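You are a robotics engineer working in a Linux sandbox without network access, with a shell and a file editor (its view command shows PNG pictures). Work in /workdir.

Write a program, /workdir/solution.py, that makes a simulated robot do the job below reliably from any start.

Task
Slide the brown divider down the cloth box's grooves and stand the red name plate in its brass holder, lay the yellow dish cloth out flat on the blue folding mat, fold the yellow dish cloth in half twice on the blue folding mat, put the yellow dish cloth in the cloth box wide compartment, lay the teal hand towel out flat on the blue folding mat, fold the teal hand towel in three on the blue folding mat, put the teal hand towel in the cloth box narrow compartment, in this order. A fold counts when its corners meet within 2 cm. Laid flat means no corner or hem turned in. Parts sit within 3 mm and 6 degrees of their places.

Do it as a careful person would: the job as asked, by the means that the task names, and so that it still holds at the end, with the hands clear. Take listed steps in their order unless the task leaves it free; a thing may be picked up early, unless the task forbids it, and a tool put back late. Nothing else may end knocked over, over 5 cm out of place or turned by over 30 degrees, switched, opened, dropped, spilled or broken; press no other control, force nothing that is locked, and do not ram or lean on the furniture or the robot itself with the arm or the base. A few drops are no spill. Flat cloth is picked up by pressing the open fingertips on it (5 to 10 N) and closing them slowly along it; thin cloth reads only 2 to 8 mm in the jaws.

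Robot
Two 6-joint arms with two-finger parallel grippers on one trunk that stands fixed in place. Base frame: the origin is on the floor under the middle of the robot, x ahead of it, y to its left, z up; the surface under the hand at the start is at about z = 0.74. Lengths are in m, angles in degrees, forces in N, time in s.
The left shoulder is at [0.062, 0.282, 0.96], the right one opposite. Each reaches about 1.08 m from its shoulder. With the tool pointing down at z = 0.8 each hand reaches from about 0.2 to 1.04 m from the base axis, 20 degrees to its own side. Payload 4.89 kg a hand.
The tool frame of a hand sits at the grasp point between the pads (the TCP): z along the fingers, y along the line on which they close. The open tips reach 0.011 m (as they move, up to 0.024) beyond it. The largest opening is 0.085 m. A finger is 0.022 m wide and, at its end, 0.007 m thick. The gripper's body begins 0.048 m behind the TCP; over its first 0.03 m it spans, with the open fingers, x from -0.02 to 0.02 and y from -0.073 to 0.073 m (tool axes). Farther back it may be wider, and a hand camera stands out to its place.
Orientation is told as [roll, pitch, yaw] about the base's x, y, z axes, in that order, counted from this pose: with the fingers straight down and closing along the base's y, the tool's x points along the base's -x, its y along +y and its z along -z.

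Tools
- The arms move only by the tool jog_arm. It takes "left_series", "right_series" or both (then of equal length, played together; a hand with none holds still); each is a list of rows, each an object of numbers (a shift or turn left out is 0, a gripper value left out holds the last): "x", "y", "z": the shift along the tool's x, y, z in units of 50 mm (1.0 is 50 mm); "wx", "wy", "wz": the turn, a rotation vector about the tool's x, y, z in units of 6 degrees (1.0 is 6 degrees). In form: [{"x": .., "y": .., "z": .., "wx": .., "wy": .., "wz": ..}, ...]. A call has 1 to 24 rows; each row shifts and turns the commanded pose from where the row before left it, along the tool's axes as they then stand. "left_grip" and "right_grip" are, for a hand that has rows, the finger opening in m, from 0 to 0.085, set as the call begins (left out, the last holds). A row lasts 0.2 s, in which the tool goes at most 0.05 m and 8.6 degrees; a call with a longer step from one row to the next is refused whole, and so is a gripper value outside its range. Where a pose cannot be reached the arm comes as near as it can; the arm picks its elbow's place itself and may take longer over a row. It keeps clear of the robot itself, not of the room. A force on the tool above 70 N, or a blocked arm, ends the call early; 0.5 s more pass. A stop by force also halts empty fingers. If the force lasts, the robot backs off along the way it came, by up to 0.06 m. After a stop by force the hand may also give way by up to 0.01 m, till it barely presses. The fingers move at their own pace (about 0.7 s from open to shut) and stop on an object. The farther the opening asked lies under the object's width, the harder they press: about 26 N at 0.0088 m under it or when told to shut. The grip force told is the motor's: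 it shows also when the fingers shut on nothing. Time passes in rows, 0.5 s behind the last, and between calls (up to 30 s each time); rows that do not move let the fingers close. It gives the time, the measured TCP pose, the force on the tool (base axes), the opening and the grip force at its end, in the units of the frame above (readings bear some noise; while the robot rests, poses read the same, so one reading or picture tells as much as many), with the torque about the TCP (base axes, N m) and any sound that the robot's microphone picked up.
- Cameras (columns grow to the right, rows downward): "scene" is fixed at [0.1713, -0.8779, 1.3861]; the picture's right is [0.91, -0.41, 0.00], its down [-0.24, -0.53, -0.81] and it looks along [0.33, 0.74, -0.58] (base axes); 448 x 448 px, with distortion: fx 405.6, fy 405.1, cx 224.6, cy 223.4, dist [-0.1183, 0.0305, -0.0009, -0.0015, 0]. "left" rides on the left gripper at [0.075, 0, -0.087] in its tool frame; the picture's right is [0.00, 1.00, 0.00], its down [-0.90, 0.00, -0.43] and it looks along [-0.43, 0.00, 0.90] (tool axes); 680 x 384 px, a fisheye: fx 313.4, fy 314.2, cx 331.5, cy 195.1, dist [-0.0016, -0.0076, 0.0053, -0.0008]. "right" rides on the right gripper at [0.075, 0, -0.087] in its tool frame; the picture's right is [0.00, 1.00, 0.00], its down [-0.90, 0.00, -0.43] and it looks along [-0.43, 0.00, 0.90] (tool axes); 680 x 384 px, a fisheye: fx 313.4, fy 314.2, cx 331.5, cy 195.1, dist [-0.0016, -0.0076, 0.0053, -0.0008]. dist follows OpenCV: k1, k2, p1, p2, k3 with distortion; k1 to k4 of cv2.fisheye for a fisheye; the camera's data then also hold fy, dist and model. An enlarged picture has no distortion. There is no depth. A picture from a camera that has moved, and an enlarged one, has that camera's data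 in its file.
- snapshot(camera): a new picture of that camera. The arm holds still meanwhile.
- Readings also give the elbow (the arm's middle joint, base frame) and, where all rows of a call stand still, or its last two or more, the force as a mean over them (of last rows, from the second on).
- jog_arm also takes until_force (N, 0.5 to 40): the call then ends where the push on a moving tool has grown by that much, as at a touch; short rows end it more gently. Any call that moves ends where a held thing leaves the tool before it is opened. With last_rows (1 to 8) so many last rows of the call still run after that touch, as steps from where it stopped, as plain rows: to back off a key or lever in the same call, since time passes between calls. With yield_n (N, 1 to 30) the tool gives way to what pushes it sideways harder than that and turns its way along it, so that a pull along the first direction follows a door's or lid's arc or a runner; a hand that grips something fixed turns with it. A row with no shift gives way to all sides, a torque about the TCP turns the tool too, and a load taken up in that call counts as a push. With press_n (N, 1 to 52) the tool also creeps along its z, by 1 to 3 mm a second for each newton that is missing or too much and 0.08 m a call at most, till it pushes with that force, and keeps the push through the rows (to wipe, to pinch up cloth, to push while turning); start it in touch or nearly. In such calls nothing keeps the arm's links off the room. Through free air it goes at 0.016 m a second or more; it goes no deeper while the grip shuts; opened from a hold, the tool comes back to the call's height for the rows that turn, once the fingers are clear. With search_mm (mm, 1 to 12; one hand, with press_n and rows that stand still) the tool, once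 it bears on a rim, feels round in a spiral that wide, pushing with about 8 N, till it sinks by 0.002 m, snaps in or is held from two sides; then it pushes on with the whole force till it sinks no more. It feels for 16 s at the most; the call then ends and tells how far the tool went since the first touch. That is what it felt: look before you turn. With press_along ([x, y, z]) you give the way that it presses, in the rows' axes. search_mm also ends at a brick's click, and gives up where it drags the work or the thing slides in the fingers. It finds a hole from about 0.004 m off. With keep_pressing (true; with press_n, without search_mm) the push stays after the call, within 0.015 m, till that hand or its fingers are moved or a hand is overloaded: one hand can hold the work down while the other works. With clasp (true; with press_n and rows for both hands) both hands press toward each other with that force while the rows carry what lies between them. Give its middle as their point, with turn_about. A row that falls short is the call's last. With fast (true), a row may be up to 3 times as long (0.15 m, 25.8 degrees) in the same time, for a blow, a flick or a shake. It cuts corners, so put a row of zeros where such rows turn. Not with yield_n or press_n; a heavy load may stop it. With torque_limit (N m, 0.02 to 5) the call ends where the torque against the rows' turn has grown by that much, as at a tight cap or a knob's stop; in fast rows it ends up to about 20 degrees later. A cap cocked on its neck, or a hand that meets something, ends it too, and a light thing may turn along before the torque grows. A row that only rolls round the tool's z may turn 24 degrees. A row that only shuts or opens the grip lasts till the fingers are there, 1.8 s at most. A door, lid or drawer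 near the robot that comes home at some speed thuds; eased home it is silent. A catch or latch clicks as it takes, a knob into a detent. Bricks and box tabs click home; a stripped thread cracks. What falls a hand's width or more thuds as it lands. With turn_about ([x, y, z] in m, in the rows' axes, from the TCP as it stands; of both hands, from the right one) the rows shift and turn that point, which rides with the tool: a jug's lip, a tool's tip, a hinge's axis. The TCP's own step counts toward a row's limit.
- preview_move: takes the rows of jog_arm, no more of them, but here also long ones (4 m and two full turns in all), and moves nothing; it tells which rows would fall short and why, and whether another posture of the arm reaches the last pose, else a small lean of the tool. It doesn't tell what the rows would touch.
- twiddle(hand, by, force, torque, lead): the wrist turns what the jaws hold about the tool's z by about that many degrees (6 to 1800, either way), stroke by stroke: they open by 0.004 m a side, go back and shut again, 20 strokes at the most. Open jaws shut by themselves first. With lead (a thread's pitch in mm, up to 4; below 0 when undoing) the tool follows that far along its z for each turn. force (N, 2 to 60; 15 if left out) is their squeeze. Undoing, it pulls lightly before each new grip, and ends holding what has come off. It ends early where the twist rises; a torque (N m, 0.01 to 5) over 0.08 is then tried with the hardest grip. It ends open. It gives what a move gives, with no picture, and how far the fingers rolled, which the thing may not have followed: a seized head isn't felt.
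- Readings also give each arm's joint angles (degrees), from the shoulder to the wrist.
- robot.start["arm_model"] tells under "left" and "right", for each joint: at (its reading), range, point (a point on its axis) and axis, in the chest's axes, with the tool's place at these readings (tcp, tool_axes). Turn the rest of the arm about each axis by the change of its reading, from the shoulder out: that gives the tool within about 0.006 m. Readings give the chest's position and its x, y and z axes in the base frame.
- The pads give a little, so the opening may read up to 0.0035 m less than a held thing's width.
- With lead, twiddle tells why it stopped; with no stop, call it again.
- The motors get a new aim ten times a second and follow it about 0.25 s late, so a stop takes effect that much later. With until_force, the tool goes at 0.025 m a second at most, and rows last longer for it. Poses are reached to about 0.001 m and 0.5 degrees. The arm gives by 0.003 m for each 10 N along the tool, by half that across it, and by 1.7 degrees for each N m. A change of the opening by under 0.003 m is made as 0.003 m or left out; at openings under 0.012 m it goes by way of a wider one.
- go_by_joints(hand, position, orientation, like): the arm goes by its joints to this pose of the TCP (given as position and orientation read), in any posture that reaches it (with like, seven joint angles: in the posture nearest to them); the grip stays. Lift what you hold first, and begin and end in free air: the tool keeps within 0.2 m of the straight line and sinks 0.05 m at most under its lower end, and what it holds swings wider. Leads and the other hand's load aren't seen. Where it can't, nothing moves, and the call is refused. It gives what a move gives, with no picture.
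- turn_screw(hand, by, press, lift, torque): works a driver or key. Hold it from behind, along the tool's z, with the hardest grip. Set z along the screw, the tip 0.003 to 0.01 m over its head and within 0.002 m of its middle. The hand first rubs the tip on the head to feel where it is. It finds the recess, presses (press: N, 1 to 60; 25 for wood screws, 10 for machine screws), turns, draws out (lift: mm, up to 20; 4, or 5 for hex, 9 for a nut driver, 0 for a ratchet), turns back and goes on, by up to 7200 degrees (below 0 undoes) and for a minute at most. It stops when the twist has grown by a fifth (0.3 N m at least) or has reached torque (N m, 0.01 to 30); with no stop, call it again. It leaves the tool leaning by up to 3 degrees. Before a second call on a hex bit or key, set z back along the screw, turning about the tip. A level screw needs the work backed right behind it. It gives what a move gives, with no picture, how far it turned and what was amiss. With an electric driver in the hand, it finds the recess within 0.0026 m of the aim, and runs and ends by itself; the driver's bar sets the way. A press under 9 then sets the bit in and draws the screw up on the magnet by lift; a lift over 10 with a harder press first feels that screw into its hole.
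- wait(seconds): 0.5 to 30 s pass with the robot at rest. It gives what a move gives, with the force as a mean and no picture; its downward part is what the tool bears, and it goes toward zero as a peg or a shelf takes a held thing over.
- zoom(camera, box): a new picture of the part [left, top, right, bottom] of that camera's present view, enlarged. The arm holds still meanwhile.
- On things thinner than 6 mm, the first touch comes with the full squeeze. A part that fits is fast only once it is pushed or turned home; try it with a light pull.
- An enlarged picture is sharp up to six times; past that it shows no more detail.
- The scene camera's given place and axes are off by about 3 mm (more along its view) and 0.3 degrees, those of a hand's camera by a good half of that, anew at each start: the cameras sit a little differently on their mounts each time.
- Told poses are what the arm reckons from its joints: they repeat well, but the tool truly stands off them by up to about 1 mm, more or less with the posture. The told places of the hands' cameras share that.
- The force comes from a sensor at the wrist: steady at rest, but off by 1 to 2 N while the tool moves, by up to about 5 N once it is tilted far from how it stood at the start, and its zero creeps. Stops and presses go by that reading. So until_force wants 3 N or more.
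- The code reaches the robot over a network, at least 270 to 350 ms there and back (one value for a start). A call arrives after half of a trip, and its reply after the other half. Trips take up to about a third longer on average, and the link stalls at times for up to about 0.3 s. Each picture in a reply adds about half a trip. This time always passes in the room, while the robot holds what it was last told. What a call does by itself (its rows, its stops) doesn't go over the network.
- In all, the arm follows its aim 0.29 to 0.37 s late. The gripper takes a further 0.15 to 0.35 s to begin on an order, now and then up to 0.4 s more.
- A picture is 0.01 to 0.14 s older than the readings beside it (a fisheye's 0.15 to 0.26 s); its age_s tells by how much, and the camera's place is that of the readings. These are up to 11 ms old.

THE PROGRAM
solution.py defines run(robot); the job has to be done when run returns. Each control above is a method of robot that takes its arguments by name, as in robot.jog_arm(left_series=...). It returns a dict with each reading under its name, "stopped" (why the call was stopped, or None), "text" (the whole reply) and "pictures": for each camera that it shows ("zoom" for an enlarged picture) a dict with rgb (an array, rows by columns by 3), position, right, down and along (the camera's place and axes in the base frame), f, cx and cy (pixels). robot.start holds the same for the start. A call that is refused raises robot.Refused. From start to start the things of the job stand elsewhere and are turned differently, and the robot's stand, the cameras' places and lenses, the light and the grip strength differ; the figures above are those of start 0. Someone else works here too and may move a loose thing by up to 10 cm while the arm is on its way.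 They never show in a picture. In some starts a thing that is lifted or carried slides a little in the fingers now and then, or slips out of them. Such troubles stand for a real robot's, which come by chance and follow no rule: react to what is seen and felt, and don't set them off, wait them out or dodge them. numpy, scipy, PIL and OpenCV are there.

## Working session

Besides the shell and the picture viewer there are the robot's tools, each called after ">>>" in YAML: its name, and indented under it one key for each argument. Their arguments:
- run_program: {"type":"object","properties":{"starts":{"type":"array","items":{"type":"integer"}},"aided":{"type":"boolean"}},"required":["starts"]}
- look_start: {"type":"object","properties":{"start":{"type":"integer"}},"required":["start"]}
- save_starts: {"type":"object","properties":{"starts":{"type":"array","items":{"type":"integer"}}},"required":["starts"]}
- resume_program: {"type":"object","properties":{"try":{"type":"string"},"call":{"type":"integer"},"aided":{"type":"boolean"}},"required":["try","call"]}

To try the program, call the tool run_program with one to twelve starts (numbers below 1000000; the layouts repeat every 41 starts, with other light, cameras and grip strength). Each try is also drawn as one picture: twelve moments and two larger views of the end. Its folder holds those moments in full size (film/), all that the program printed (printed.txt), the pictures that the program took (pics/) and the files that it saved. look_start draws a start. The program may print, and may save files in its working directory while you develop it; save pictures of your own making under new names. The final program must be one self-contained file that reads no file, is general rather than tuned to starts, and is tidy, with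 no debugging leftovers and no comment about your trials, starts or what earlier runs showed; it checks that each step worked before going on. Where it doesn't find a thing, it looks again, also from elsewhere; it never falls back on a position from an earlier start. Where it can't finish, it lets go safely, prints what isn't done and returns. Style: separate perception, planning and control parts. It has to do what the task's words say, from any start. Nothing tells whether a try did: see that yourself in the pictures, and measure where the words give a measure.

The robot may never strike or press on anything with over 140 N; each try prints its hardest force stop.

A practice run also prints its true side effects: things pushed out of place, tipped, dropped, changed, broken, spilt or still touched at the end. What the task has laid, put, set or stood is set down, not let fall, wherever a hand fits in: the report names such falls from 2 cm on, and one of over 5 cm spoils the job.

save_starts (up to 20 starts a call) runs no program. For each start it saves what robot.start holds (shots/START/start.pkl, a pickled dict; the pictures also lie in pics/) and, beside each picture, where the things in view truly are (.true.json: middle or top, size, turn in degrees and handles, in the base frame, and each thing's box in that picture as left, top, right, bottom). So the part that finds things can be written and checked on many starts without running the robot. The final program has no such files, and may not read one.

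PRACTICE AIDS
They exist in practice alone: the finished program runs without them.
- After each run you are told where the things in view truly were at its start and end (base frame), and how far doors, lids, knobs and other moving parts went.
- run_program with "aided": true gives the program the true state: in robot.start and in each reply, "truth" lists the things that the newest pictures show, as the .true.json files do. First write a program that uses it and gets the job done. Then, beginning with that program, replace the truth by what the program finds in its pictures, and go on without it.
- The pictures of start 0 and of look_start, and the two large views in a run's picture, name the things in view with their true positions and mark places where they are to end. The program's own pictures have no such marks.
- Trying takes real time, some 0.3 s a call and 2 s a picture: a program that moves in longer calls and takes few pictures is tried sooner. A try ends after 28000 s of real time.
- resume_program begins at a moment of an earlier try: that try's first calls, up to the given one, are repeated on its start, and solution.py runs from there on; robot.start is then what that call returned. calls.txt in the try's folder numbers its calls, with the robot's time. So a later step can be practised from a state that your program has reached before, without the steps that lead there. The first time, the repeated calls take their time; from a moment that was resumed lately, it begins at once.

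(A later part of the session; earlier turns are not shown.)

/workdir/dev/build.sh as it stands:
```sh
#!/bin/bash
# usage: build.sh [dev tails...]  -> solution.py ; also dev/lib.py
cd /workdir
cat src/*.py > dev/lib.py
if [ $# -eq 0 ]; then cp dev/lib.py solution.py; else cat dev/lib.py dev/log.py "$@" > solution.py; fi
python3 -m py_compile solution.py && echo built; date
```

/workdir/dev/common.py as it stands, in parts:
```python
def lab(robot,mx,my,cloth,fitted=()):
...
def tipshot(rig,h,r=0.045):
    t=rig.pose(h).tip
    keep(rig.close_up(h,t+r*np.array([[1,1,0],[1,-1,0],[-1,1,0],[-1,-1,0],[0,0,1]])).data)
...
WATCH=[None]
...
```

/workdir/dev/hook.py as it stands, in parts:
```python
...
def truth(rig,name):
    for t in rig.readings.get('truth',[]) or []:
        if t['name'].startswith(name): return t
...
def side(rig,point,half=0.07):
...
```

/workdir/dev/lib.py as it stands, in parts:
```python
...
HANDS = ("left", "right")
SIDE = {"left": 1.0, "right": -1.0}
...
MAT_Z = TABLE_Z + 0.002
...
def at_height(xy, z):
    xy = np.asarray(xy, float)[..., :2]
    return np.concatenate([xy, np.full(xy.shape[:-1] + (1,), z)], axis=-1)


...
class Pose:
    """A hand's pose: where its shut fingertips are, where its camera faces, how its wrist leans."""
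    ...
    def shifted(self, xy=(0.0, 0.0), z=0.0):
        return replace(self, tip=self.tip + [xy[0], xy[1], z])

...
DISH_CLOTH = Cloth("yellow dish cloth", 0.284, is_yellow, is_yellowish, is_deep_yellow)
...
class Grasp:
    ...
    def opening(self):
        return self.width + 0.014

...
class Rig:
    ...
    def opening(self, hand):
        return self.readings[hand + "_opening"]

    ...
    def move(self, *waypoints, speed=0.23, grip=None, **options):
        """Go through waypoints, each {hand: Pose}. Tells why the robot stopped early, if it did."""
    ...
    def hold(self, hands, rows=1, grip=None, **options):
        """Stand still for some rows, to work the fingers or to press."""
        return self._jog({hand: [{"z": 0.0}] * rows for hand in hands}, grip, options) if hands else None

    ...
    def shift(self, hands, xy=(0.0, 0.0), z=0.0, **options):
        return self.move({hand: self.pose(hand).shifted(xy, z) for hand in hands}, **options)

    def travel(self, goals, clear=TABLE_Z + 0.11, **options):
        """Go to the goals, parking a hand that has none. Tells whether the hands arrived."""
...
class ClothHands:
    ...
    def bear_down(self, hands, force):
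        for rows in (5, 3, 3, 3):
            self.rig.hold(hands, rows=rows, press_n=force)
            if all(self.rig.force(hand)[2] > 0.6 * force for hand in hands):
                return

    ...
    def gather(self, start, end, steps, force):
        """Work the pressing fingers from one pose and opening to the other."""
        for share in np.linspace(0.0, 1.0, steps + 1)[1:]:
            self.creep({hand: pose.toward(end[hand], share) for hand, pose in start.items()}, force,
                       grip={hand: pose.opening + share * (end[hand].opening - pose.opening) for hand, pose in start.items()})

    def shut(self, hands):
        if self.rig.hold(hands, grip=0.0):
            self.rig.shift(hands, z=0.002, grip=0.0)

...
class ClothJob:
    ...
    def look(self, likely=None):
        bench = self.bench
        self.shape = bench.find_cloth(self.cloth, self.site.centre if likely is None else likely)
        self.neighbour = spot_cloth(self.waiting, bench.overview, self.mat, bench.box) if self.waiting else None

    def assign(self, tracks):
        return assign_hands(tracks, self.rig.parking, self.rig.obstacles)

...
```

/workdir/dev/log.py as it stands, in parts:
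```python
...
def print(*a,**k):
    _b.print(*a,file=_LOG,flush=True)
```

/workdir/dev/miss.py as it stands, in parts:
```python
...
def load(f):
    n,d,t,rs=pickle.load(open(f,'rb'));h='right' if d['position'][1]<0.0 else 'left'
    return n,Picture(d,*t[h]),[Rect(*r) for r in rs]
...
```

View /tmp/m.png

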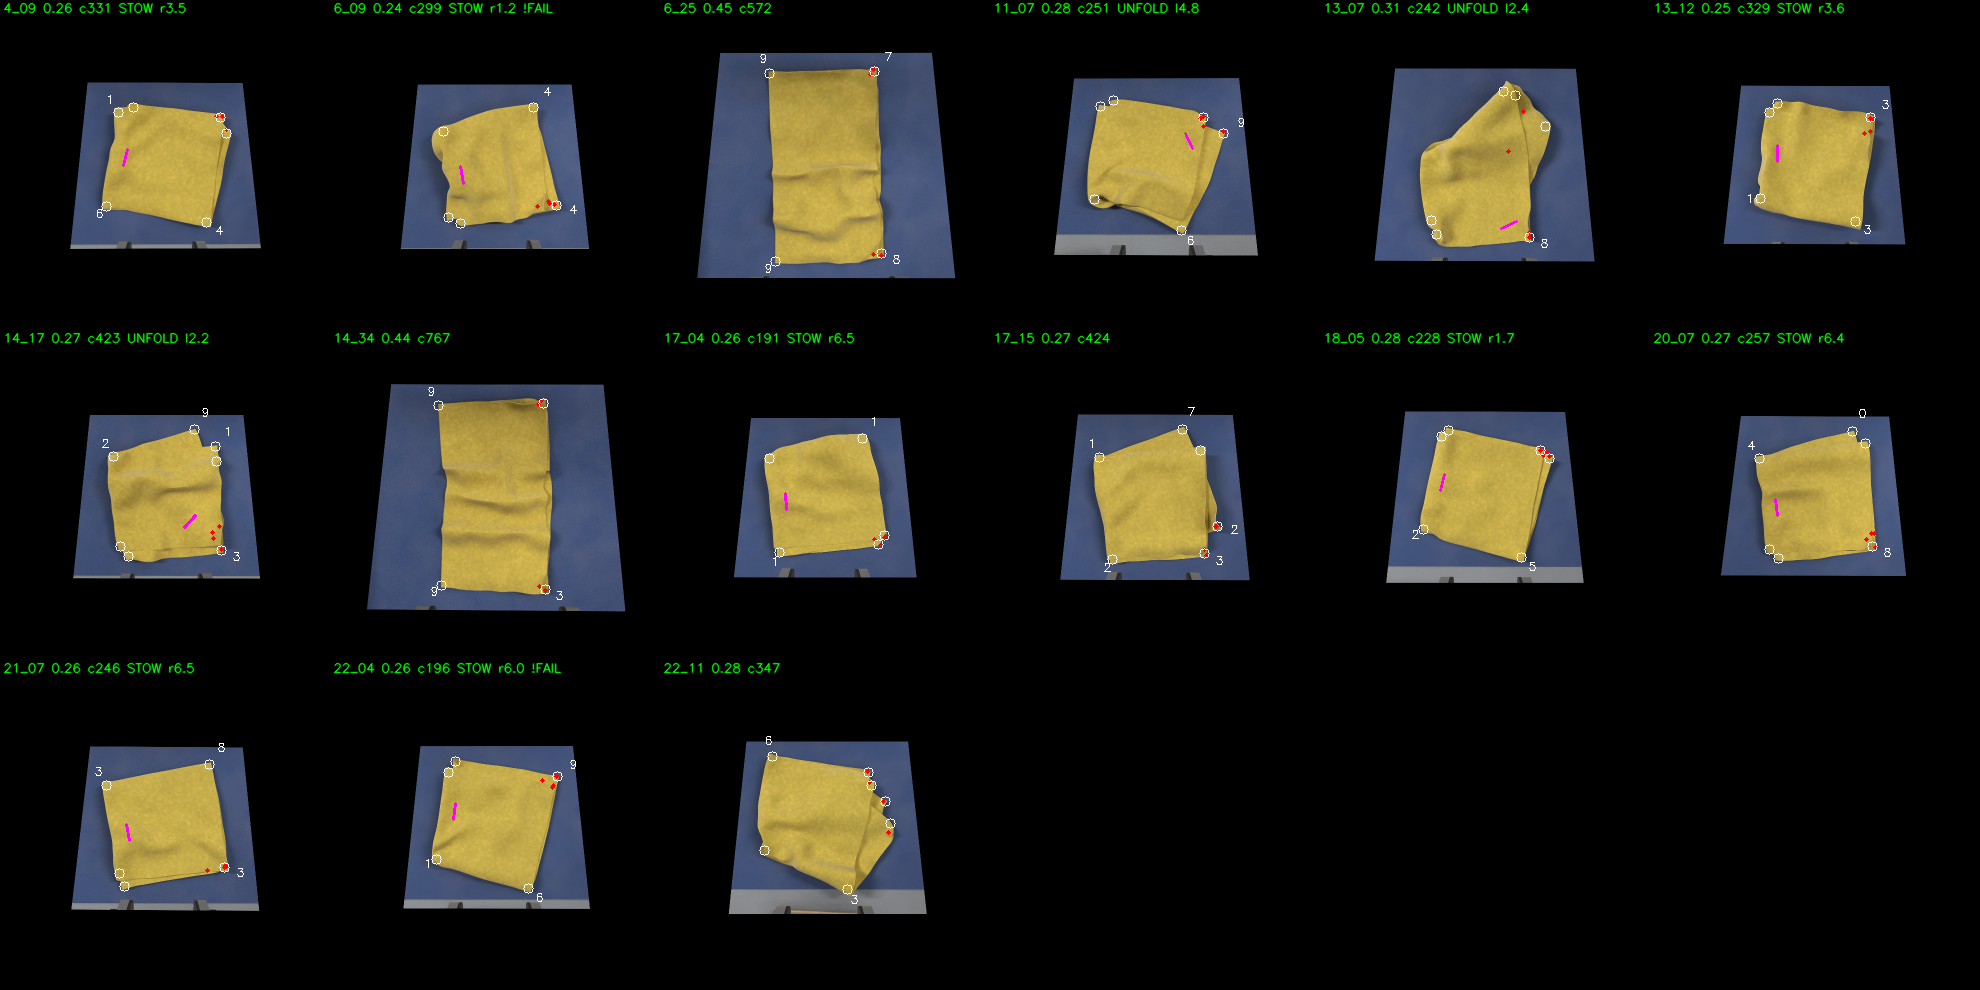

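```bash
cd /workdir; cat dev/flipfn.py; for i in 2 3 4 5 6 7 8 9 10 11 12 13 14 15 16 17 18 19 20 21 22 23 24 25 26 27 28 29 30 31 32; do echo "--- t$i: $(grep -E '^def |^#' dev/t$i.py | cut -c1-90 | tr '\n' ' ')"; done; ls runs | sed 's/_start/:/' | tr '\n' ' '
```

```text
def flip1(sheet, side, open_way, inset, extra, lean):
    along=-left_of(sheet.inward(side))
    offset=np.sign(along@open_way)*(sheet.lengths[side]/2-inset)
    pinch = edge_pinch(sheet, side, offset, 2)
    goal = edge_pinch(sheet, side + 2, -offset, 2, EDGE_BITE + extra).point
    return [pinch], [arc_track(pinch, goal, 0.075, 0.018, lean)], pinch.across
def turn_out2(H,hands,way,z):
    rig=H.rig
    rig.hold(hands, grip={hand: rig.opening(hand) + RELEASE_OPENING for hand in hands})
    poses=[replace(p,lean=p.lean-(p.lean@way)*way) for p in map(rig.pose,hands)]
    tracks = [scoop_track(pose, pose.tip[:2] + RELEASE_OPENING / 2 * way, way, 0.02, z) for pose in poses]
    tracks=[[t[0].shifted(z=0.006)]+t for t in tracks]
    rig.move(*(dict(zip(hands, poses)) for poses in zip(*tracks)), speed=0.04)
    H.bear_down(hands, SMOOTHING_FORCE)
def sp(J,tag):
    c=np.array(truth(J.rig,J.cloth.name)['own_corners'])*1000
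    _b.print(tag,np.int32((c-[*c.mean(0)[:2],742]).round()).tolist(),'max %.0f'%max(distance(a,b) for a in c for b in c))
def drag(H,starts,ends,force=3.0):
    rig=H.rig
    if rig.travel({h:p.shifted(z=0.004) for h,p in starts.items()}, clear=TABLE_Z + 0.06, grip=0.0):
        H.bear_down(starts, force)
        rig.move({h:p.at(rig.pose(h).tip[2]) for h,p in ends.items()},speed=0.02,press_n=force)

def flip2(sheet, side, extra, lean, rise=0.11):
    offsets = (sheet.lengths[side] / 2 - 0.018) * np.array([-1.0, 1.0])
    pinches = [edge_pinch(sheet, side, offset, 1, CORNER_BITE) for offset in offsets]
    goals = [edge_pinch(sheet, side + 2, -offset, 1, CORNER_BITE + extra).point for offset in offsets]
    return pinches, [arc_track(pinch, goal, rise, 0.013, lean) for pinch, goal in zip(pinches, goals)], pinches[0].across
def spread(J,tag=''):
    c=np.array(truth(J.rig,J.cloth.name)['own_corners'])*1000
    s=Sheet(J.shape.outline)
    z0=c[:,2].min()-1
    near=[min(distance(a,b) for b in c if b is not a and distance(a,b)>0) for a in c]
    _b.print(tag,np.int32((c-[*c.mean(0)[:2],z0]).round()).tolist(),'max %.0f'%max(distance(a,b) for a in c for b in c),'pair %.0f'%max(near),'len',np.int32((s.lengths*1000).round()).tolist())
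def flipn(sheet, side, open_way, insets, extra, lean):
    r=[flip1(sheet,side,open_way,i,extra,lean) for i in insets]
    return [x[0][0] for x in r],[x[1][0] for x in r],r[0][2]
_bd=ClothHands.bear_down
def _bd2(self,hands,force):
    t0={h:np.array(self.rig.readings[h+'_ft_torque']) for h in hands}
    _bd(self,hands,force)
    for h in hands:
        p=self.rig.pose(h);print('TORQUE',h,force,self.rig.force(h),'about x',round(float(np.array(self.rig.readings[h+'_ft_torque'])@p.axes[:,0]),3),'before',round(float(t0[h]@p.axes[:,0]),3),'open',p.opening)
ClothHands.bear_down=_bd2
--- t2: def run(robot): 
--- t3: def run(robot): 
--- t4: def run(robot): 
--- t5: def run(robot): 
--- t6: def run(robot): 
--- t7: def run(robot): 
--- t8: def run(robot): 
--- t9: def run(robot): 
--- t10: def run(robot): 
--- t11: def run(robot): 
--- t12: def run(robot): 
--- t13: def run(robot): 
--- t14: def run(robot): 
--- t15: def run(robot): 
--- t16: def run(robot): 
--- t17: def collect(rig,mat,box): def run(robot): 
--- t18: def _logged(n): def _fi2(self,aim): 
--- t19: def run(robot): 
--- t20: # rigid parts with one deliberate drop each def _c2(self,hand,goal): def run(robot): 
--- t21: def run(robot): 
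--- t22: def flipping_at(sheet, side, insets, extra=0.004): def run(robot): 
--- t23: def stow_by(sheet, side, pinch, compartment, lift=0.06): def run(robot): 
--- t24: def let_out(H,hands,way): def relay(J,sidev): def run(robot): 
--- t25: def flip1(sheet, side, open_way, inset, extra, lean): def turn_out2(H,hands,way,z): def sp(J,tag): def drag(H,starts,ends,force=3.0): def run(robot): 
--- t26: def run(robot): 
--- t27: def tug(J,w,w1,dist,z): def run(robot): 
--- t28: def run(robot): 
--- t29: def run(robot): 
--- t30: def cs(rig): def run(robot): 
--- t31: def run(robot): 
--- t32: def run(robot): 
002:1 005:0 006:0 007:0 007:1 007:2 007:3 008:1 008:11 008:14 008:32 008:4 008:6 009:0 009:2 009:4 010:2 011:2 012:2 013:2 014:2 015:2 016:2 017:2 018:2 019:2 020:0 020:1 020:11 020:13 020:14 020:17 020:2 020:3 020:32 020:4 020:5 020:6 021:0 021:1 021:11 021:13 021:14 021:17 021:2 021:3 021:32 021:4 021:5 021:6 022:17 023:17 024:17 025:17 026:17 027:17 028:17 029:17 030:0 030:1 030:10 030:12 030:15 030:16 030:2 030:3 030:5 030:7 030:8 030:9 031:0 031:1 031:10 031:12 031:15 031:16 031:2 031:3 031:5 031:7 031:8 031:9 032:18 032:2 032:22 032:5 033:17 033:19 033:20 033:21 033:23 033:24 033:25 033:26 033:27 033:28 033:29 033:34 034:19 034:20 034:21 034:23 034:24 034:25 034:26 034:34 035:17 035:18 035:19 035:20 035:21 035:27 035:29 035:34 036:7 037:7 038:7 039:7 040:7 041:7 042:7 043:7 044:7 045:7 046:7 047:7 048:7 049:7 050:7 051:7 052:7 053:7 054:7 055:7 056:1 057:1 058:7 059:1 060:7 061:7 062:7 063:11 063:13 063:14 063:17 063:18 063:19 063:20 063:21 063:22 063:23 063:4 063:6 
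```

```bash
cd /workdir; cat src/30_control.py dev/common.py dev/hook.py dev/b.sh dev/show.sh dev/t33.py
```

```text
# =============================================================================
# Control
# =============================================================================

ROW_SECONDS, ROW_SHIFT, ROW_TURN, ROWS_PER_CALL = 0.2, 0.05, 6.0, 24


class Rig:
    """The robot's calls, in terms of poses and pictures."""

    def __init__(self, robot):
        self.robot = robot
        self.readings = dict(robot.start)
        self.cast = {hand: np.zeros(2) for hand in HANDS}
        self.mount = {hand: np.zeros(6) for hand in HANDS}
        self.lens = {}
        self.parking = {hand: self.pose(hand) for hand in HANDS}
        self.obstacles = []

    def _call(self, control, **arguments):
        reply = getattr(self.robot, control)(**arguments)
        self.readings.update(reply)
        return reply

    def pose(self, hand):
        turn = Rotation.from_euler("xyz", self.readings[hand + "_orientation"], degrees=True)
        pose = Pose.from_tool(np.array(self.readings[hand + "_position"], float), turn.as_matrix() @ TOOL_DOWN)
        return replace(pose, yaw=wrap(pose.yaw, around=arm_plane(hand, pose)[0]), opening=self.opening(hand))

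    def opening(self, hand):
        return self.readings[hand + "_opening"]

    def force(self, hand):
        return np.array(self.readings[hand + "_ft_force"], float)

    def steady_torque(self, hand):
        self.hold([hand], rows=2)
        return np.array(self.readings[hand + "_ft_torque"], float)

    def snapshot(self, hand):
        self.lens[hand] = self._call("snapshot", camera=hand)["pictures"][hand]
        return Picture(self.lens[hand], self.cast[hand], self.mount[hand])

    def close_up(self, hand, points):
        """An enlarged picture of the part of the view that holds the points."""
        if hand not in self.lens:
            self.snapshot(hand)
        pose = self.pose(hand)
        cos, sin = direction(CAMERA_TILT)
        right, down, along = np.array([[0, 1, 0], [-cos, 0, -sin], [-sin, 0, cos]]) @ pose.axes.T
        camera = Picture({**self.lens[hand], "position": pose.tcp + pose.axes @ CAMERA_MOUNT,
                          "right": right, "down": down, "along": along})
        pixels = camera.project(points)
        size = np.array(camera.rgb.shape[1::-1])
        low = np.clip(np.floor(pixels.min(axis=0)), 0, size - 40)
        high = np.clip(np.ceil(pixels.max(axis=0)), low + 40, size)
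        reply = self._call("zoom", camera=hand, box=[int(v) for v in (*low, *high)])
        return Picture(reply["pictures"]["zoom"], self.cast[hand], self.mount[hand])

    @staticmethod
    def _rows(poses):
        rows = []
        for before, after in zip(poses, poses[1:]):
            shift = before.axes.T @ (after.tcp - before.tcp) / ROW_SHIFT
            turn = Rotation.from_matrix(before.axes.T @ after.axes).as_rotvec(degrees=True) / ROW_TURN
            rows.append(dict(zip(("x", "y", "z", "wx", "wy", "wz"), map(float, (*shift, *turn)))))
        return rows

    @staticmethod
    def _steps(start, waypoints, speed):
        """The waypoints cut into steps of one row each, all hands in time with each other."""
        steps = []
        for goal in waypoints:
            count = 0
            for hand in goal:
                turn = np.hypot(goal[hand].yaw - start[hand].yaw, distance(goal[hand].lean, start[hand].lean))
                way = max(distance(goal[hand].tip, start[hand].tip), distance(goal[hand].tcp, start[hand].tcp))
                count = max(count, int(np.ceil(way / (speed * ROW_SECONDS) - 0.02)), int(np.ceil(turn / 7.5 - 0.02)))
            steps += [{hand: start[hand].toward(goal[hand], k / count) for hand in goal} for k in range(1, count + 1)]
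            start = goal
        return steps or [start]

    def move(self, *waypoints, speed=0.23, grip=None, **options):
        """Go through waypoints, each {hand: Pose}. Tells why the robot stopped early, if it did."""
        hands = list(waypoints[0])
        setbacks = 0
        while waypoints:
            start = {hand: self.pose(hand) for hand in hands}
            steps = self._steps(start, waypoints, speed)
            now = steps[:ROWS_PER_CALL]
            series = {hand: self._rows([start[hand]] + [step[hand] for step in now]) for hand in hands}
            stopped = self._jog(series, grip, options)
            if stopped:
                return stopped
            done = len(now)
            if not options and self.miss(now[-1]) > 0.012:
                setbacks += 1
                if setbacks > 2:
                    return "the arm fell short"
                done = min(range(done), key=lambda k: self.miss(now[k]))
            waypoints = steps[done:]
        return None

    def miss(self, goals):
        return max((distance(self.pose(hand).tip, goal.tip) for hand, goal in goals.items()), default=0.0)

    def hold(self, hands, rows=1, grip=None, **options):
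        """Stand still for some rows, to work the fingers or to press."""
        return self._jog({hand: [{"z": 0.0}] * rows for hand in hands}, grip, options) if hands else None

    def _jog(self, series, grip, options):
        arguments = {hand + "_series": rows for hand, rows in series.items()}
        if grip is not None:
            grips = grip if isinstance(grip, dict) else dict.fromkeys(series, grip)
            arguments.update({hand + "_grip": float(opening) for hand, opening in grips.items()})
        return self._call("jog_arm", **arguments, **options)["stopped"]

    def shift(self, hands, xy=(0.0, 0.0), z=0.0, **options):
        return self.move({hand: self.pose(hand).shifted(xy, z) for hand in hands}, **options)

    def travel(self, goals, clear=TABLE_Z + 0.11, **options):
        """Go to the goals, parking a hand that has none. Tells whether the hands arrived."""
        starts = {hand: self.pose(hand) for hand in HANDS}
        if hand_gap(goals) < 0.5 * HAND_CLEARANCE:
            return False
        waypoints = route(starts, {**self.parking, **goals}, clear, self.obstacles)
        if "grip" in options and any(pose.tip[2] < TABLE_Z + 0.05 for pose in starts.values()):
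            self.move(waypoints.pop(0))
        self.move(*waypoints, **options)
        return self.miss(goals) < 0.006

    def touch_down(self, hand, goal, force):
        """Go slowly toward the goal till the hand bears on something. Tells how far short of the goal it stays."""
        way = unit(goal.tip - self.pose(hand).tip)
        self.move({hand: goal}, speed=0.02, until_force=force)
        return (goal.tip - self.pose(hand).tip) @ way


def lab(robot,mx,my,cloth,fitted=()):
    rig=Rig(robot);b=Bench(rig)
    b.mat=Rect(np.array([mx,my]),MAT_SIZE,0.0)
    b.box=Rect(b.mat.world([0.0075,-0.35]),BOX_SIZE,0.0)
    rig.obstacles=room_obstacles(b.mat)+box_obstacles(b.box,[DIVIDER,NAME_PLATE]);b.fitted=[DIVIDER,NAME_PLATE]
    rig.parking={h:parking_pose(h,b.mat) for h in HANDS}
    for h in HANDS: rig.cast[h]=colour_cast(rig.snapshot(h),b.mat)
    J=(DishClothJob if cloth is DISH_CLOTH else HandTowelJob)(b);J.tolerance=0.02
    return J
def tipshot(rig,h,r=0.045):
    t=rig.pose(h).tip
    keep(rig.close_up(h,t+r*np.array([[1,1,0],[1,-1,0],[-1,1,0],[-1,-1,0],[0,0,1]])).data)
def spread(J,tag=''):
    c=np.array(truth(J.rig,J.cloth.name)['own_corners'])*1000
    s=Sheet(J.shape.outline)
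    _b.print(tag,np.int32((c-c.mean(0)).round()).tolist(),'max %.0f'%max(distance(a,b) for a in c for b in c),'len',np.int32((s.lengths*1000).round()).tolist())
WATCH=[None]
_c3=Rig._call
def _c4(self,control,**a):
    r=_c3(self,control,**a)
    t=WATCH[0] and control=='jog_arm' and truth(self,WATCH[0])
    if t: print('   C',' '.join('%d,%d,%d'%(round(c[0]*1000),round(c[1]*1000),round(c[2]*1000-742)) for c in t['own_corners']))
    return r
Rig._call=_c4
_fin=ClothJob.finish
def _fin2(self):
    WATCH[0]=self.cloth.name
    try: _fin(self)
    except StepFailed as e:
        _b.print('FAILED',e)
        if self.bench.box.overhang(self.shape.centre)>0: raise

import pickle, time, traceback
def truth(rig,name):
    for t in rig.readings.get('truth',[]) or []:
        if t['name'].startswith(name): return t
def tc(rig,name):
    t=truth(rig,name)
    return t and (t['own_corners'],t['lies_open'],t['top_z'])
def guarded(f):
    def run(robot):
        try: f(robot)
        except Exception:
            print(traceback.format_exc());_b.print(traceback.format_exc()[-90:])
    return run
NCALL=[0]
_oc=Rig._call
def _lc(self,control,**a):
    t=time.time();r=_oc(self,control,**a);NCALL[0]+=1
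    if control=='jog_arm':
        hs=[h for h in HANDS if h+'_series' in a]
        print('  #%d jog %d rows real %.1f clock %.1f'%(NCALL[0],len(a[hs[0]+'_series']),time.time()-t,r['clock']),{k:v for k,v in a.items() if 'series' not in k},*[(h[0],self.pose(h).tip.round(4).tolist(),round(float(self.pose(h).yaw),1),self.pose(h).lean.round(1).tolist(),r[h+'_ft_force'],r[h+'_opening'],r[h+'_grasp_force'],round(float(r[h+'_ft_torque'][0]),3)) for h in hs],('TOUCH '+r['stopped'][11:32] if 'as much as' in (r['stopped'] or '') else (r['stopped'] or '')[:200]),[l[:260] for l in r['text'].split('\n') if not l.startswith(('left_','right_','chest','clock','left joints','right joints')) and not (r['stopped'] and r['stopped'][:25] in l)] or '')
    return r
Rig._call=_lc

def side(rig,point,half=0.07):
    if 'scene' not in rig.lens: rig.lens['scene']=rig._call('snapshot',camera='scene')['pictures']['scene']
    d=rig.lens['scene']
    A=np.array([d['right'],d['down'],d['along']]);s=A@(np.array(point)-d['position'])
    u=s[:2]/s[2];r2=u@u;u=u*(1+d['dist'][0]*r2+d['dist'][1]*r2*r2)
    c=np.array([d['cx'],d['cy']])+d['f']*u;w=max(20,d['f']*half/s[2])
    box=[int(np.clip(v,0,448)) for v in (*(c-w),*(c+w))]
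    try: keep(rig._call('zoom',camera='scene',box=box)['pictures']['zoom'])
    except Exception as e: print('side',e)
def keep(d):
    im=np.asarray(d['rgb']).astype(np.float32);im=np.clip(im*(215/np.percentile(im,99)),0,255).astype(np.uint8)
    cv2.imwrite('shot%03d.jpg'%NCALL[0],im[:,:,::-1])
#!/bin/bash
cd /workdir; dev/build.sh dev/hook.py dev/rec.py dev/common.py "$@"
#!/bin/bash
# montage of the newest resume run: looks + zooms not belonging to looks
cd /workdir; d=$(ls -d runs/* | sort | tail -1); date; echo $d
grep -E "LOOK|TRIAL|NOTE|Error|FAILED" $d/log.txt | cut -c1-220
python3 - $d ${1:-6} ${2:-300} ${3:-0.18} <<'P'
import sys,glob,json;sys.path.insert(0,'dev')
from looks import *
d=sys.argv[1];px=int(sys.argv[3])
ims=[draw(f,px,float(sys.argv[4])) for f in sorted(glob.glob(d+'/look*.pkl'))]
for f in sorted(glob.glob(d+'/shot*.jpg')):
    im=cv2.resize(cv2.imread(f),(px,px),interpolation=cv2.INTER_AREA);cv2.putText(im,f.split('shot')[1][:-4],(3,12),0,0.45,(0,255,0),1);ims.append(im)
mont(ims,int(sys.argv[2]),'/tmp/m.png')
P
@guarded
def run(robot):
    J=lab(robot,0.52,-0.08,DISH_CLOTH);J.waiting=HAND_TOWEL;WATCH[0]='yellow'
    J.look();J.fold();side(J.rig,at_height(J.shape.centre,0.75),0.12);J.stow();side(J.rig,at_height(J.shape.centre,0.75),0.12)
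```

```bash
cd /workdir; cat dev/t24.py dev/t28.py dev/t29.py; for d in runs/0{38,39,40,41,42,43,44,45,46,47,48}_start7; do echo "== $d $(grep -c let_out $d/solution.py 2>/dev/null)"; cut -c1-170 $d/printed.txt | head -8; done; ls runs/041_start7 | head -30
```

```text
def let_out(H,hands,way):
    rig=H.rig
    H.bear_down(hands,4.0)
    shut={h:replace(rig.pose(h),opening=0.005) for h in hands}
    opened={h:replace(p.shifted(0.02*way),opening=0.045) for h,p in shut.items()}
    H.gather(shut,opened,(0.5,1.0),4.0)
def relay(J,sidev):
    H=J.hands;rig=J.rig
    opts=[p for m,p in hem_pairs(J.cloth,J.shape)]
    pinches=max(opts,key=lambda p:(p[0].point+p[1].point)@sidev)
    tracks=hanging_tracks(J.cloth,pinches,J.site)
    if not J.handle(pinches,tracks,0.2): return note('miss')
    line = pinches[0].point - pinches[1].point
    way = -np.sign(line[1]) * np.copysign(1.0, -left_of(line) @ sum(pinch.across for pinch in pinches))
    H.stretch(1.41*J.cloth.side)
    laying = laying_path(J.cloth, {hand: rig.pose(hand) for hand in HANDS}, J.site, way)
    H.carry(laying[:1]);H.carry(laying[1:],0.17)
    let_out(H,HANDS,way*J.site.axes[0])
    side(rig,rig.pose('right').tip,0.06)
    J.look();_b.print([[round(1000*v) for v in c] for c in truth(rig,J.cloth.name)['own_corners']],round(J.shape.area/J.cloth.side**2,3))
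    side(rig,at_height(J.shape.centre,0.75),0.2)
@guarded
def run(robot):
    J=lab(robot,0.52,-0.08,DISH_CLOTH);H=J.hands;rig=J.rig;WATCH[0]='yellow'
    J.look();_b.print([[round(1000*v) for v in c] for c in truth(rig,J.cloth.name)['own_corners']])
    relay(J,np.array([1,0]))
    relay(J,np.array([-1,0]))
PINCH_FORCE=9.0
@guarded
def run(robot):
    J=lab(robot,0.52,-0.08,DISH_CLOTH);H=J.hands;rig=J.rig;H.second_try=False;WATCH[0]='yellow'
    J.look()
    pinches=max([p for m,p in hem_pairs(J.cloth,J.shape)],key=lambda p:-(p[0].point+p[1].point)[0])
    J.spread(pinches,hanging_tracks(J.cloth,pinches,J.site))
    J.look();spread(J,'flat');side(rig,at_height(J.shape.centre,0.75),0.2)
    sheet=Sheet(J.shape.outline);note('fold1')
    p,t,w1=halving(sheet,sheet.side_facing([0,1]),1,J.site);hs=J.handle(p,t);hs and H.release(hs,0.03*w1)
    J.look();spread(J,'half');side(rig,at_height(J.shape.centre,0.75),0.16)
    sheet=Sheet(J.shape.outline);note('fold2')
    p,t,w=flipn(sheet,sheet.side_facing([-1,0]),-w1,[0.034,0.126],0.002,30.0)
    hs=J.handle(p,t,0.1);_b.print('open',[rig.opening(h) for h in hs])
    turn_out2(H,hs,w,MAT_Z+0.007)
    J.look();spread(J,'quarter');side(rig,at_height(J.shape.centre,0.75),0.1)
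    sheet=Sheet(J.shape.outline);note('stow')
    s=sheet.side_facing(-w);comp=compartment(J.bench.box,True)
    p,t,w=stow_by(sheet,s,edge_pinch(sheet,s,0.0,4,0.022),comp)
    hs=J.handle(p,t,0.1);_b.print('open',[rig.opening(h) for h in hs]);hs and rig.hold(hs,grip=0.035)
    J.look(comp.centre);spread(J,'after');side(rig,at_height(J.shape.centre,0.75),0.12)
@guarded
def run(robot):
    J=lab(robot,0.52,-0.08,DISH_CLOTH);H=J.hands;rig=J.rig;H.second_try=False;WATCH[0]='yellow'
    J.look();w1=np.array([0,1.0]);note('fold2')
    w=fold2_drape(J,[1,0],w1,opening=OPENING)
    J.look();spread(J,'quarter');side(rig,at_height(J.shape.centre,0.75),0.1)
    sheet=Sheet(J.shape.outline);note('stow')
    s=sheet.side_facing(w);comp=compartment(J.bench.box,True)
    p,t,w=stow_by(sheet,s,edge_pinch(sheet,s,0.0,4,0.022),comp)
    hs=J.handle(p,t,0.1);_b.print('open',[rig.opening(h) for h in hs]);hs and rig.hold(hs,grip=0.035)
    J.look(comp.centre);spread(J,'after');side(rig,at_height(J.shape.centre,0.75),0.12)
== runs/038_start7 0
quarter [[-6, 2, -12], [8, 0, 10], [0, -2, 8], [-2, 0, -6]] max 27 len [135, 141, 129, 142]
== runs/039_start7 0
quarter [[-24, 16, -8], [40, 7, -8], [30, 15, -6], [-46, -37, 21]] max 101 len [100, 117, 129, 99]
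== runs/040_start7 0
quarter [[-45, 0, -10], [38, 0, 0], [41, -1, 7], [-34, 0, 3]] max 88 len [132, 140, 132, 144]
== runs/041_start7 0
quarter [[-36, 0, -14], [37, -1, 8], [22, 2, 5], [-24, 0, 0]] max 76 len [136, 139, 137, 142]
== runs/042_start7 0
quarter [[14, 0, -3], [-13, 0, 7], [-15, 0, -4], [14, 0, -1]] max 29 len [153, 142, 140, 142]
== runs/043_start7 0
quarter [[2, 2, -5], [-14, -2, 7], [-17, 0, 1], [28, 0, -3]] max 45 len [152, 143, 145, 142]
== runs/044_start7 0
open 1.0
quarter [[-5, 1, -10], [8, 2, 6], [-8, -4, 6], [5, 1, -2]] max 21 len [137, 141, 143, 145]
== runs/045_start7 0
before [[-6, 2, -12], [8, 0, 10], [0, -2, 8], [-2, 0, -6]] max 27 len [135, 141, 129, 142]
open [0.0091]
after [[0, 10, -13], [1, -15, 8], [-2, 1, 8], [0, 4, -3]] max 33 len [150, 152, 158, 153]
== runs/046_start7 0
before [[-6, 2, -12], [8, 0, 10], [0, -2, 8], [-2, 0, -6]] max 27 len [135, 142, 130, 143]
open [0.0019]
after [[-17, 12, -9], [18, -27, 6], [7, 4, 3], [-8, 12, -1]] max 55 len [148, 171, 129, 151]
== runs/047_start7 2
[[386, -241, 753], [669, -238, 743], [669, 48, 743], [387, 43, 753]]
[[374, -242, 752], [640, -240, 744], [633, 46, 743], [374, 39, 753]] 0.941
[[405, -240, 754], [685, -239, 743], [688, 49, 743], [407, 47, 755]] 1.004
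== runs/048_start7 0
half [[-14, -137, -3], [12, -148, -2], [-2, 138, -3], [4, 147, 7]] max 295 len [146, 283, 137, 292]
quarter [[24, 42, 0], [-16, -131, -4], [-8, 37, -4], [-1, 51, 8]] max 183 len [147, 149, 139, 211]
open [0.0019]
after [[22, 24, 0], [-28, -84, 2], [-2, 22, -5], [6, 38, 4]] max 126 len [167, 176, 150, 202]
calls.txt
film
film.png
log.txt
look_00.pkl
pics
printed.txt
shot006.jpg
shot008.jpg
shot010.jpg
shot012.jpg
shot014.jpg
solution.py
```

```bash
cd /workdir; python3 - <<'E'
import pickle,json,glob
r=pickle.load(open('runs/063_start21/look_08.pkl','rb'));print(r['truth'])
r=pickle.load(open('runs/063_start18/look_15.pkl','rb'));print(r['truth'])
f=sorted(glob.glob('shots/0/pics/*true.json'))
for g in f[-1:]: print(g,json.dumps(json.load(open(g)))[:3000])
E
ls start0 start0/pics; cat runs/063_start21/printed.txt; ls runs/063_start21 | grep -v look
```

```text
{'name': 'yellow dish cloth', 'centre': [0.641, -0.405, 0.75], 'corners': [[0.567, -0.336, 0.749], [0.573, -0.477, 0.758], [0.715, -0.473, 0.754], [0.707, -0.332, 0.751]], 'top_z': 0.764, 'own_corners': [[0.704, -0.332, 0.747], [0.707, -0.332, 0.751], [0.707, -0.337, 0.762], [0.704, -0.342, 0.747]], 'lies_open': 0.27}
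{'name': 'teal hand towel', 'centre': [0.559, -0.097, 0.747], 'corners': [[0.522, 0.031, 0.747], [0.52, -0.219, 0.747], [0.595, -0.22, 0.757], [0.599, 0.027, 0.743]], 'top_z': 0.767, 'own_corners': [[0.522, 0.031, 0.747], [0.595, 0.018, 0.758], [0.59, -0.22, 0.767], [0.513, -0.212, 0.744]], 'lies_open': 0.35}
shots/0/pics/000_scene.true.json {"time_s": 0.0, "things": [{"name": "brown divider", "centre": [0.751, -0.1, 0.768], "size": [0.282, 0.006, 0.045], "yaw": -98.0, "tilt": 0, "foot_top_z": [0.746, 0.791], "box": [280, 175, 325, 242]}, {"name": "red name plate", "centre": [0.81, -0.108, 0.781], "size": [0.06, 0.006, 0.07], "yaw": -98.0, "tilt": 0, "foot_top_z": [0.746, 0.816], "box": [313, 183, 327, 213]}, {"name": "yellow dish cloth", "centre": [0.49, 0.266, 0.76], "corners": [[0.421, 0.26, 0.764], [0.522, 0.184, 0.746], [0.564, 0.331, 0.743], [0.505, 0.369, 0.741]], "top_z": 0.797, "own_corners": [[0.451, 0.293, 0.741], [0.48, 0.198, 0.747], [0.558, 0.242, 0.741], [0.505, 0.369, 0.741]], "lies_open": 0.23, "box": [150, 156, 193, 182]}, {"name": "blue folding mat", "top": [0.52, -0.03, 0.742], "size": [0.37, 0.35], "yaw": -90.0}, {"name": "cloth box wide compartment", "top": [0.587, -0.38, 0.746], "size": [0.28, 0.179], "yaw": -90.0}, {"name": "teal hand towel", "centre": [0.691, 0.291, 0.754], "corners": [[0.627, 0.211, 0.741], [0.752, 0.17, 0.747], [0.734, 0.39, 0.741], [0.685, 0.426, 0.741]], "top_z": 0.788, "own_corners": [[0.685, 0.426, 0.741], [0.767, 0.296, 0.741], [0.752, 0.17, 0.747], [0.609, 0.3, 0.741]], "lies_open": 0.43, "box": [202, 142, 253, 174]}, {"name": "cloth box narrow compartment", "top": [0.433, -0.38, 0.746], "size": [0.28, 0.113], "yaw": -90.0}, {"name": "cloth box", "centre": [0.535, -0.38, 0.758], "size": [0.296, 0.327, 0.036], "yaw": -90.0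, "tilt": 0, "foot_top_z": [0.74, 0.776], "box": [189, 235, 388, 386]}, {"name": "slotted rest", "centre": [0.781, -0.104, 0.749], "size": [0.12, 0.09, 0.018], "yaw": -98.0, "tilt": 0, "foot_top_z": [0.74, 0.758], "box": [286, 194, 332, 226]}]}
start0:
pics

start0/pics:
000_left.json
000_left.png
000_right.json
000_right.png
000_scene.json
000_scene.png
FAILED the teal hand towel does not lie neatly folded in its compartment
calls.txt
film
film.png
log.txt
pics
printed.txt
solution.py
```

View /workdir/runs/063_start18/film.png

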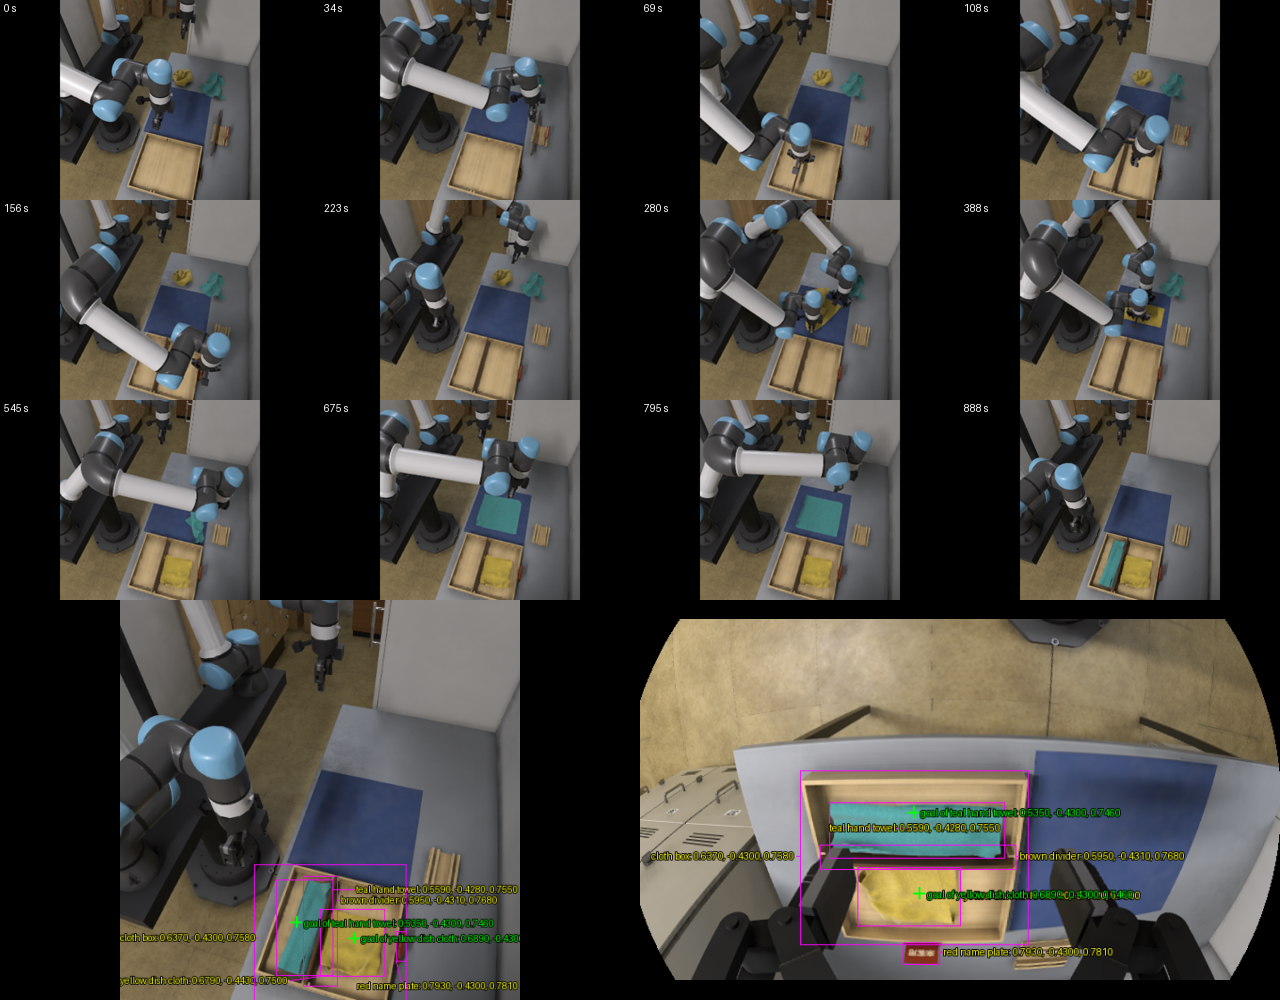

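```bash
cd /workdir; cat > dev/t34.py <<'E'
def C(rig): 
    return np.array(truth(rig,'yellow')['own_corners'])
@guarded
def run(robot):
    J=lab(robot,0.52,-0.08,DISH_CLOTH);rig=J.rig;H=J.hands;WATCH[0]='yellow'
    def rep(t): _b.print(t,np.int32((C(rig)[[0,3]]*1000-[0,0,742]).round()).tolist())
    rep('start');c=C(rig)[[3,0]]
    st={h:Pose(at_height(p[:2]+[0.008,-SIDE[h]*0.010],MAT_Z+0.004),90.0) for h,p in zip(HANDS,c)}
    path=J.assign([[st['left']],[st['right']]]);st=path[0]
    def up():
        rig.shift(HANDS,z=0.04)
    rig.travel({h:p.shifted(z=0.03) for h,p in st.items()},grip=0.0)
    side(rig,c[1],0.05)
    for f,t in ((8,0),(8,0),(35,0),(10,20)):
        rig.move(st,speed=0.05);H.bear_down(HANDS,f);rep('pressed')
        if t:
            for _ in range(4): rig.hold(HANDS,rows=24,press_n=f)
        up();rep('after %d %d'%(f,t))
    side(rig,c[1],0.05)
    # reverse hairpin: both fingers on the cloth, outer one on the hem
    for bite,gap in ((0.03,0.012),(0.03,0.0)):
        c=C(rig)[[3,0]]
        op={h:replace(st[h],tip=at_height(p[:2]+[0.005+bite/2,-SIDE[h]*0.011],MAT_Z+0.002),opening=bite) for h,p in zip(HANDS,c)}
        sh={h:replace(p.shifted([(bite-0.013)/2,0]),opening=0.013) for h,p in op.items()}
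        rig.travel({h:p.shifted(z=0.03) for h,p in op.items()},grip=bite);rig.move({h:p.shifted(z=0.004) for h,p in op.items()},speed=0.05)
        H.bear_down(HANDS,6);rep('down');H.gather(op,sh,3,6);rep('gathered')
        if gap==0: H.shut(HANDS);rep('shut %.4f %.4f'%(rig.opening('left'),rig.opening('right')))
        tipshot(rig,'right');side(rig,c[1],0.05)
        H.gather(sh,op,3,6);rep('spread');up();rep('after');side(rig,c[1],0.05)
    J.look()
E
dev/b.sh dev/t34.py
```

```text
built
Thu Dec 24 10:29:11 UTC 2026
```

>>> resume_program:
  try: "runs/031_start7"
  call: 83
  aided: true

```text
start 7: the program ran to its end; ended at 251 s after 53 calls; force stops 4, the hardest at 70 N; side effects: linen fukin is still touched; picture: runs/064_start7/film.png
truly, at the start (base frame, m): brown divider middle [0.764, -0.137, 0.768], turned -82.0 degrees; red name plate middle [0.823, -0.129, 0.781], turned -82.0 degrees; yellow dish cloth middle [0.465, 0.197, 0.76], its own corners [[0.442, 0.217, 0.741], [0.45, 0.134, 0.741], [0.519, 0.186, 0.741], [0.449, 0.303, 0.741]], 25% lying open; blue folding mat top [0.52, -0.08, 0.742], turned -90.0 degrees; cloth box wide compartment top [0.587, -0.43, 0.746], turned -90.0 degrees; teal hand towel middle [0.685, 0.207, 0.754], its own corners [[0.764, 0.254, 0.779], [0.758, 0.172, 0.741], [0.714, 0.081, 0.743], [0.553, 0.208, 0.741]], 45% lying open; cloth box narrow compartment top [0.433, -0.43, 0.746], turned -90.0 degrees; cloth box middle [0.535, -0.43, 0.758], turned -90.0 degrees; slotted rest middle [0.794, -0.133, 0.749], turned -82.0 degrees
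truly, at the end (base frame, m): brown divider middle [0.764, -0.137, 0.768], turned -82.0 degrees; red name plate middle [0.823, -0.129, 0.781], turned -82.0 degrees; yellow dish cloth middle [0.524, -0.094, 0.744], its own corners [[0.39, -0.241, 0.752], [0.668, -0.235, 0.743], [0.66, 0.052, 0.743], [0.401, 0.045, 0.743]], 97% lying open; blue folding mat top [0.52, -0.08, 0.742], turned -90.0 degrees; cloth box wide compartment top [0.587, -0.43, 0.746], turned -90.0 degrees; teal hand towel middle [0.685, 0.207, 0.754], its own corners [[0.764, 0.254, 0.779], [0.758, 0.172, 0.741], [0.714, 0.081, 0.743], [0.553, 0.209, 0.743]], 45% lying open; cloth box narrow compartment top [0.433, -0.43, 0.746], turned -90.0 degrees; cloth box middle [0.535, -0.43, 0.758], turned -90.0 degrees; slotted rest middle [0.794, -0.133, 0.749], turned -82.0 degrees
start [[386, -241, 11], [387, 43, 11]]
pressed [[381, -240, 0], [382, 42, 1]]
after 8 0 [[386, -240, 11], [386, 43, 11]]
pressed [[382, -240, 1], [382, 43, 1]]
after 8 0 [[386, -240, 11], [386, 44, 11]]
pressed [[381, -240, 0], [382, 44, 3]]
after 35 0 [[385, -240, 10], [385, 44, 11]]
pressed [[381, -240, 0], [381, 44, 1]]
after 10 20 [[385, -240, 10], [385, 45, 11]]
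down [[381, -240, 0], [381, 44, 0]]
gathered [[388, -241, 10], [390, 45, 9]]
spread [[381, -240, 1], [381, 45, 1]]
after [[385, -240, 11], [385, 45, 11]]
down [[381, -240, 1], [381, 45, 1]]
gathered [[389, -241, 8], [393, 46, 1]]
OTE',t);_dump()
    ~~~~~~~~~~~^^^^^^^^
TypeError: 'NoneType' object is not subscriptable
```

```bash
cd /workdir; dev/show.sh 5 330 0.18
```

```text
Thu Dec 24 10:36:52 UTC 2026
runs/064_start7
    REC['last']['note']+=t+' ';print('NOTE',t);_dump()
TypeError: 'NoneType' object is not subscriptable
```

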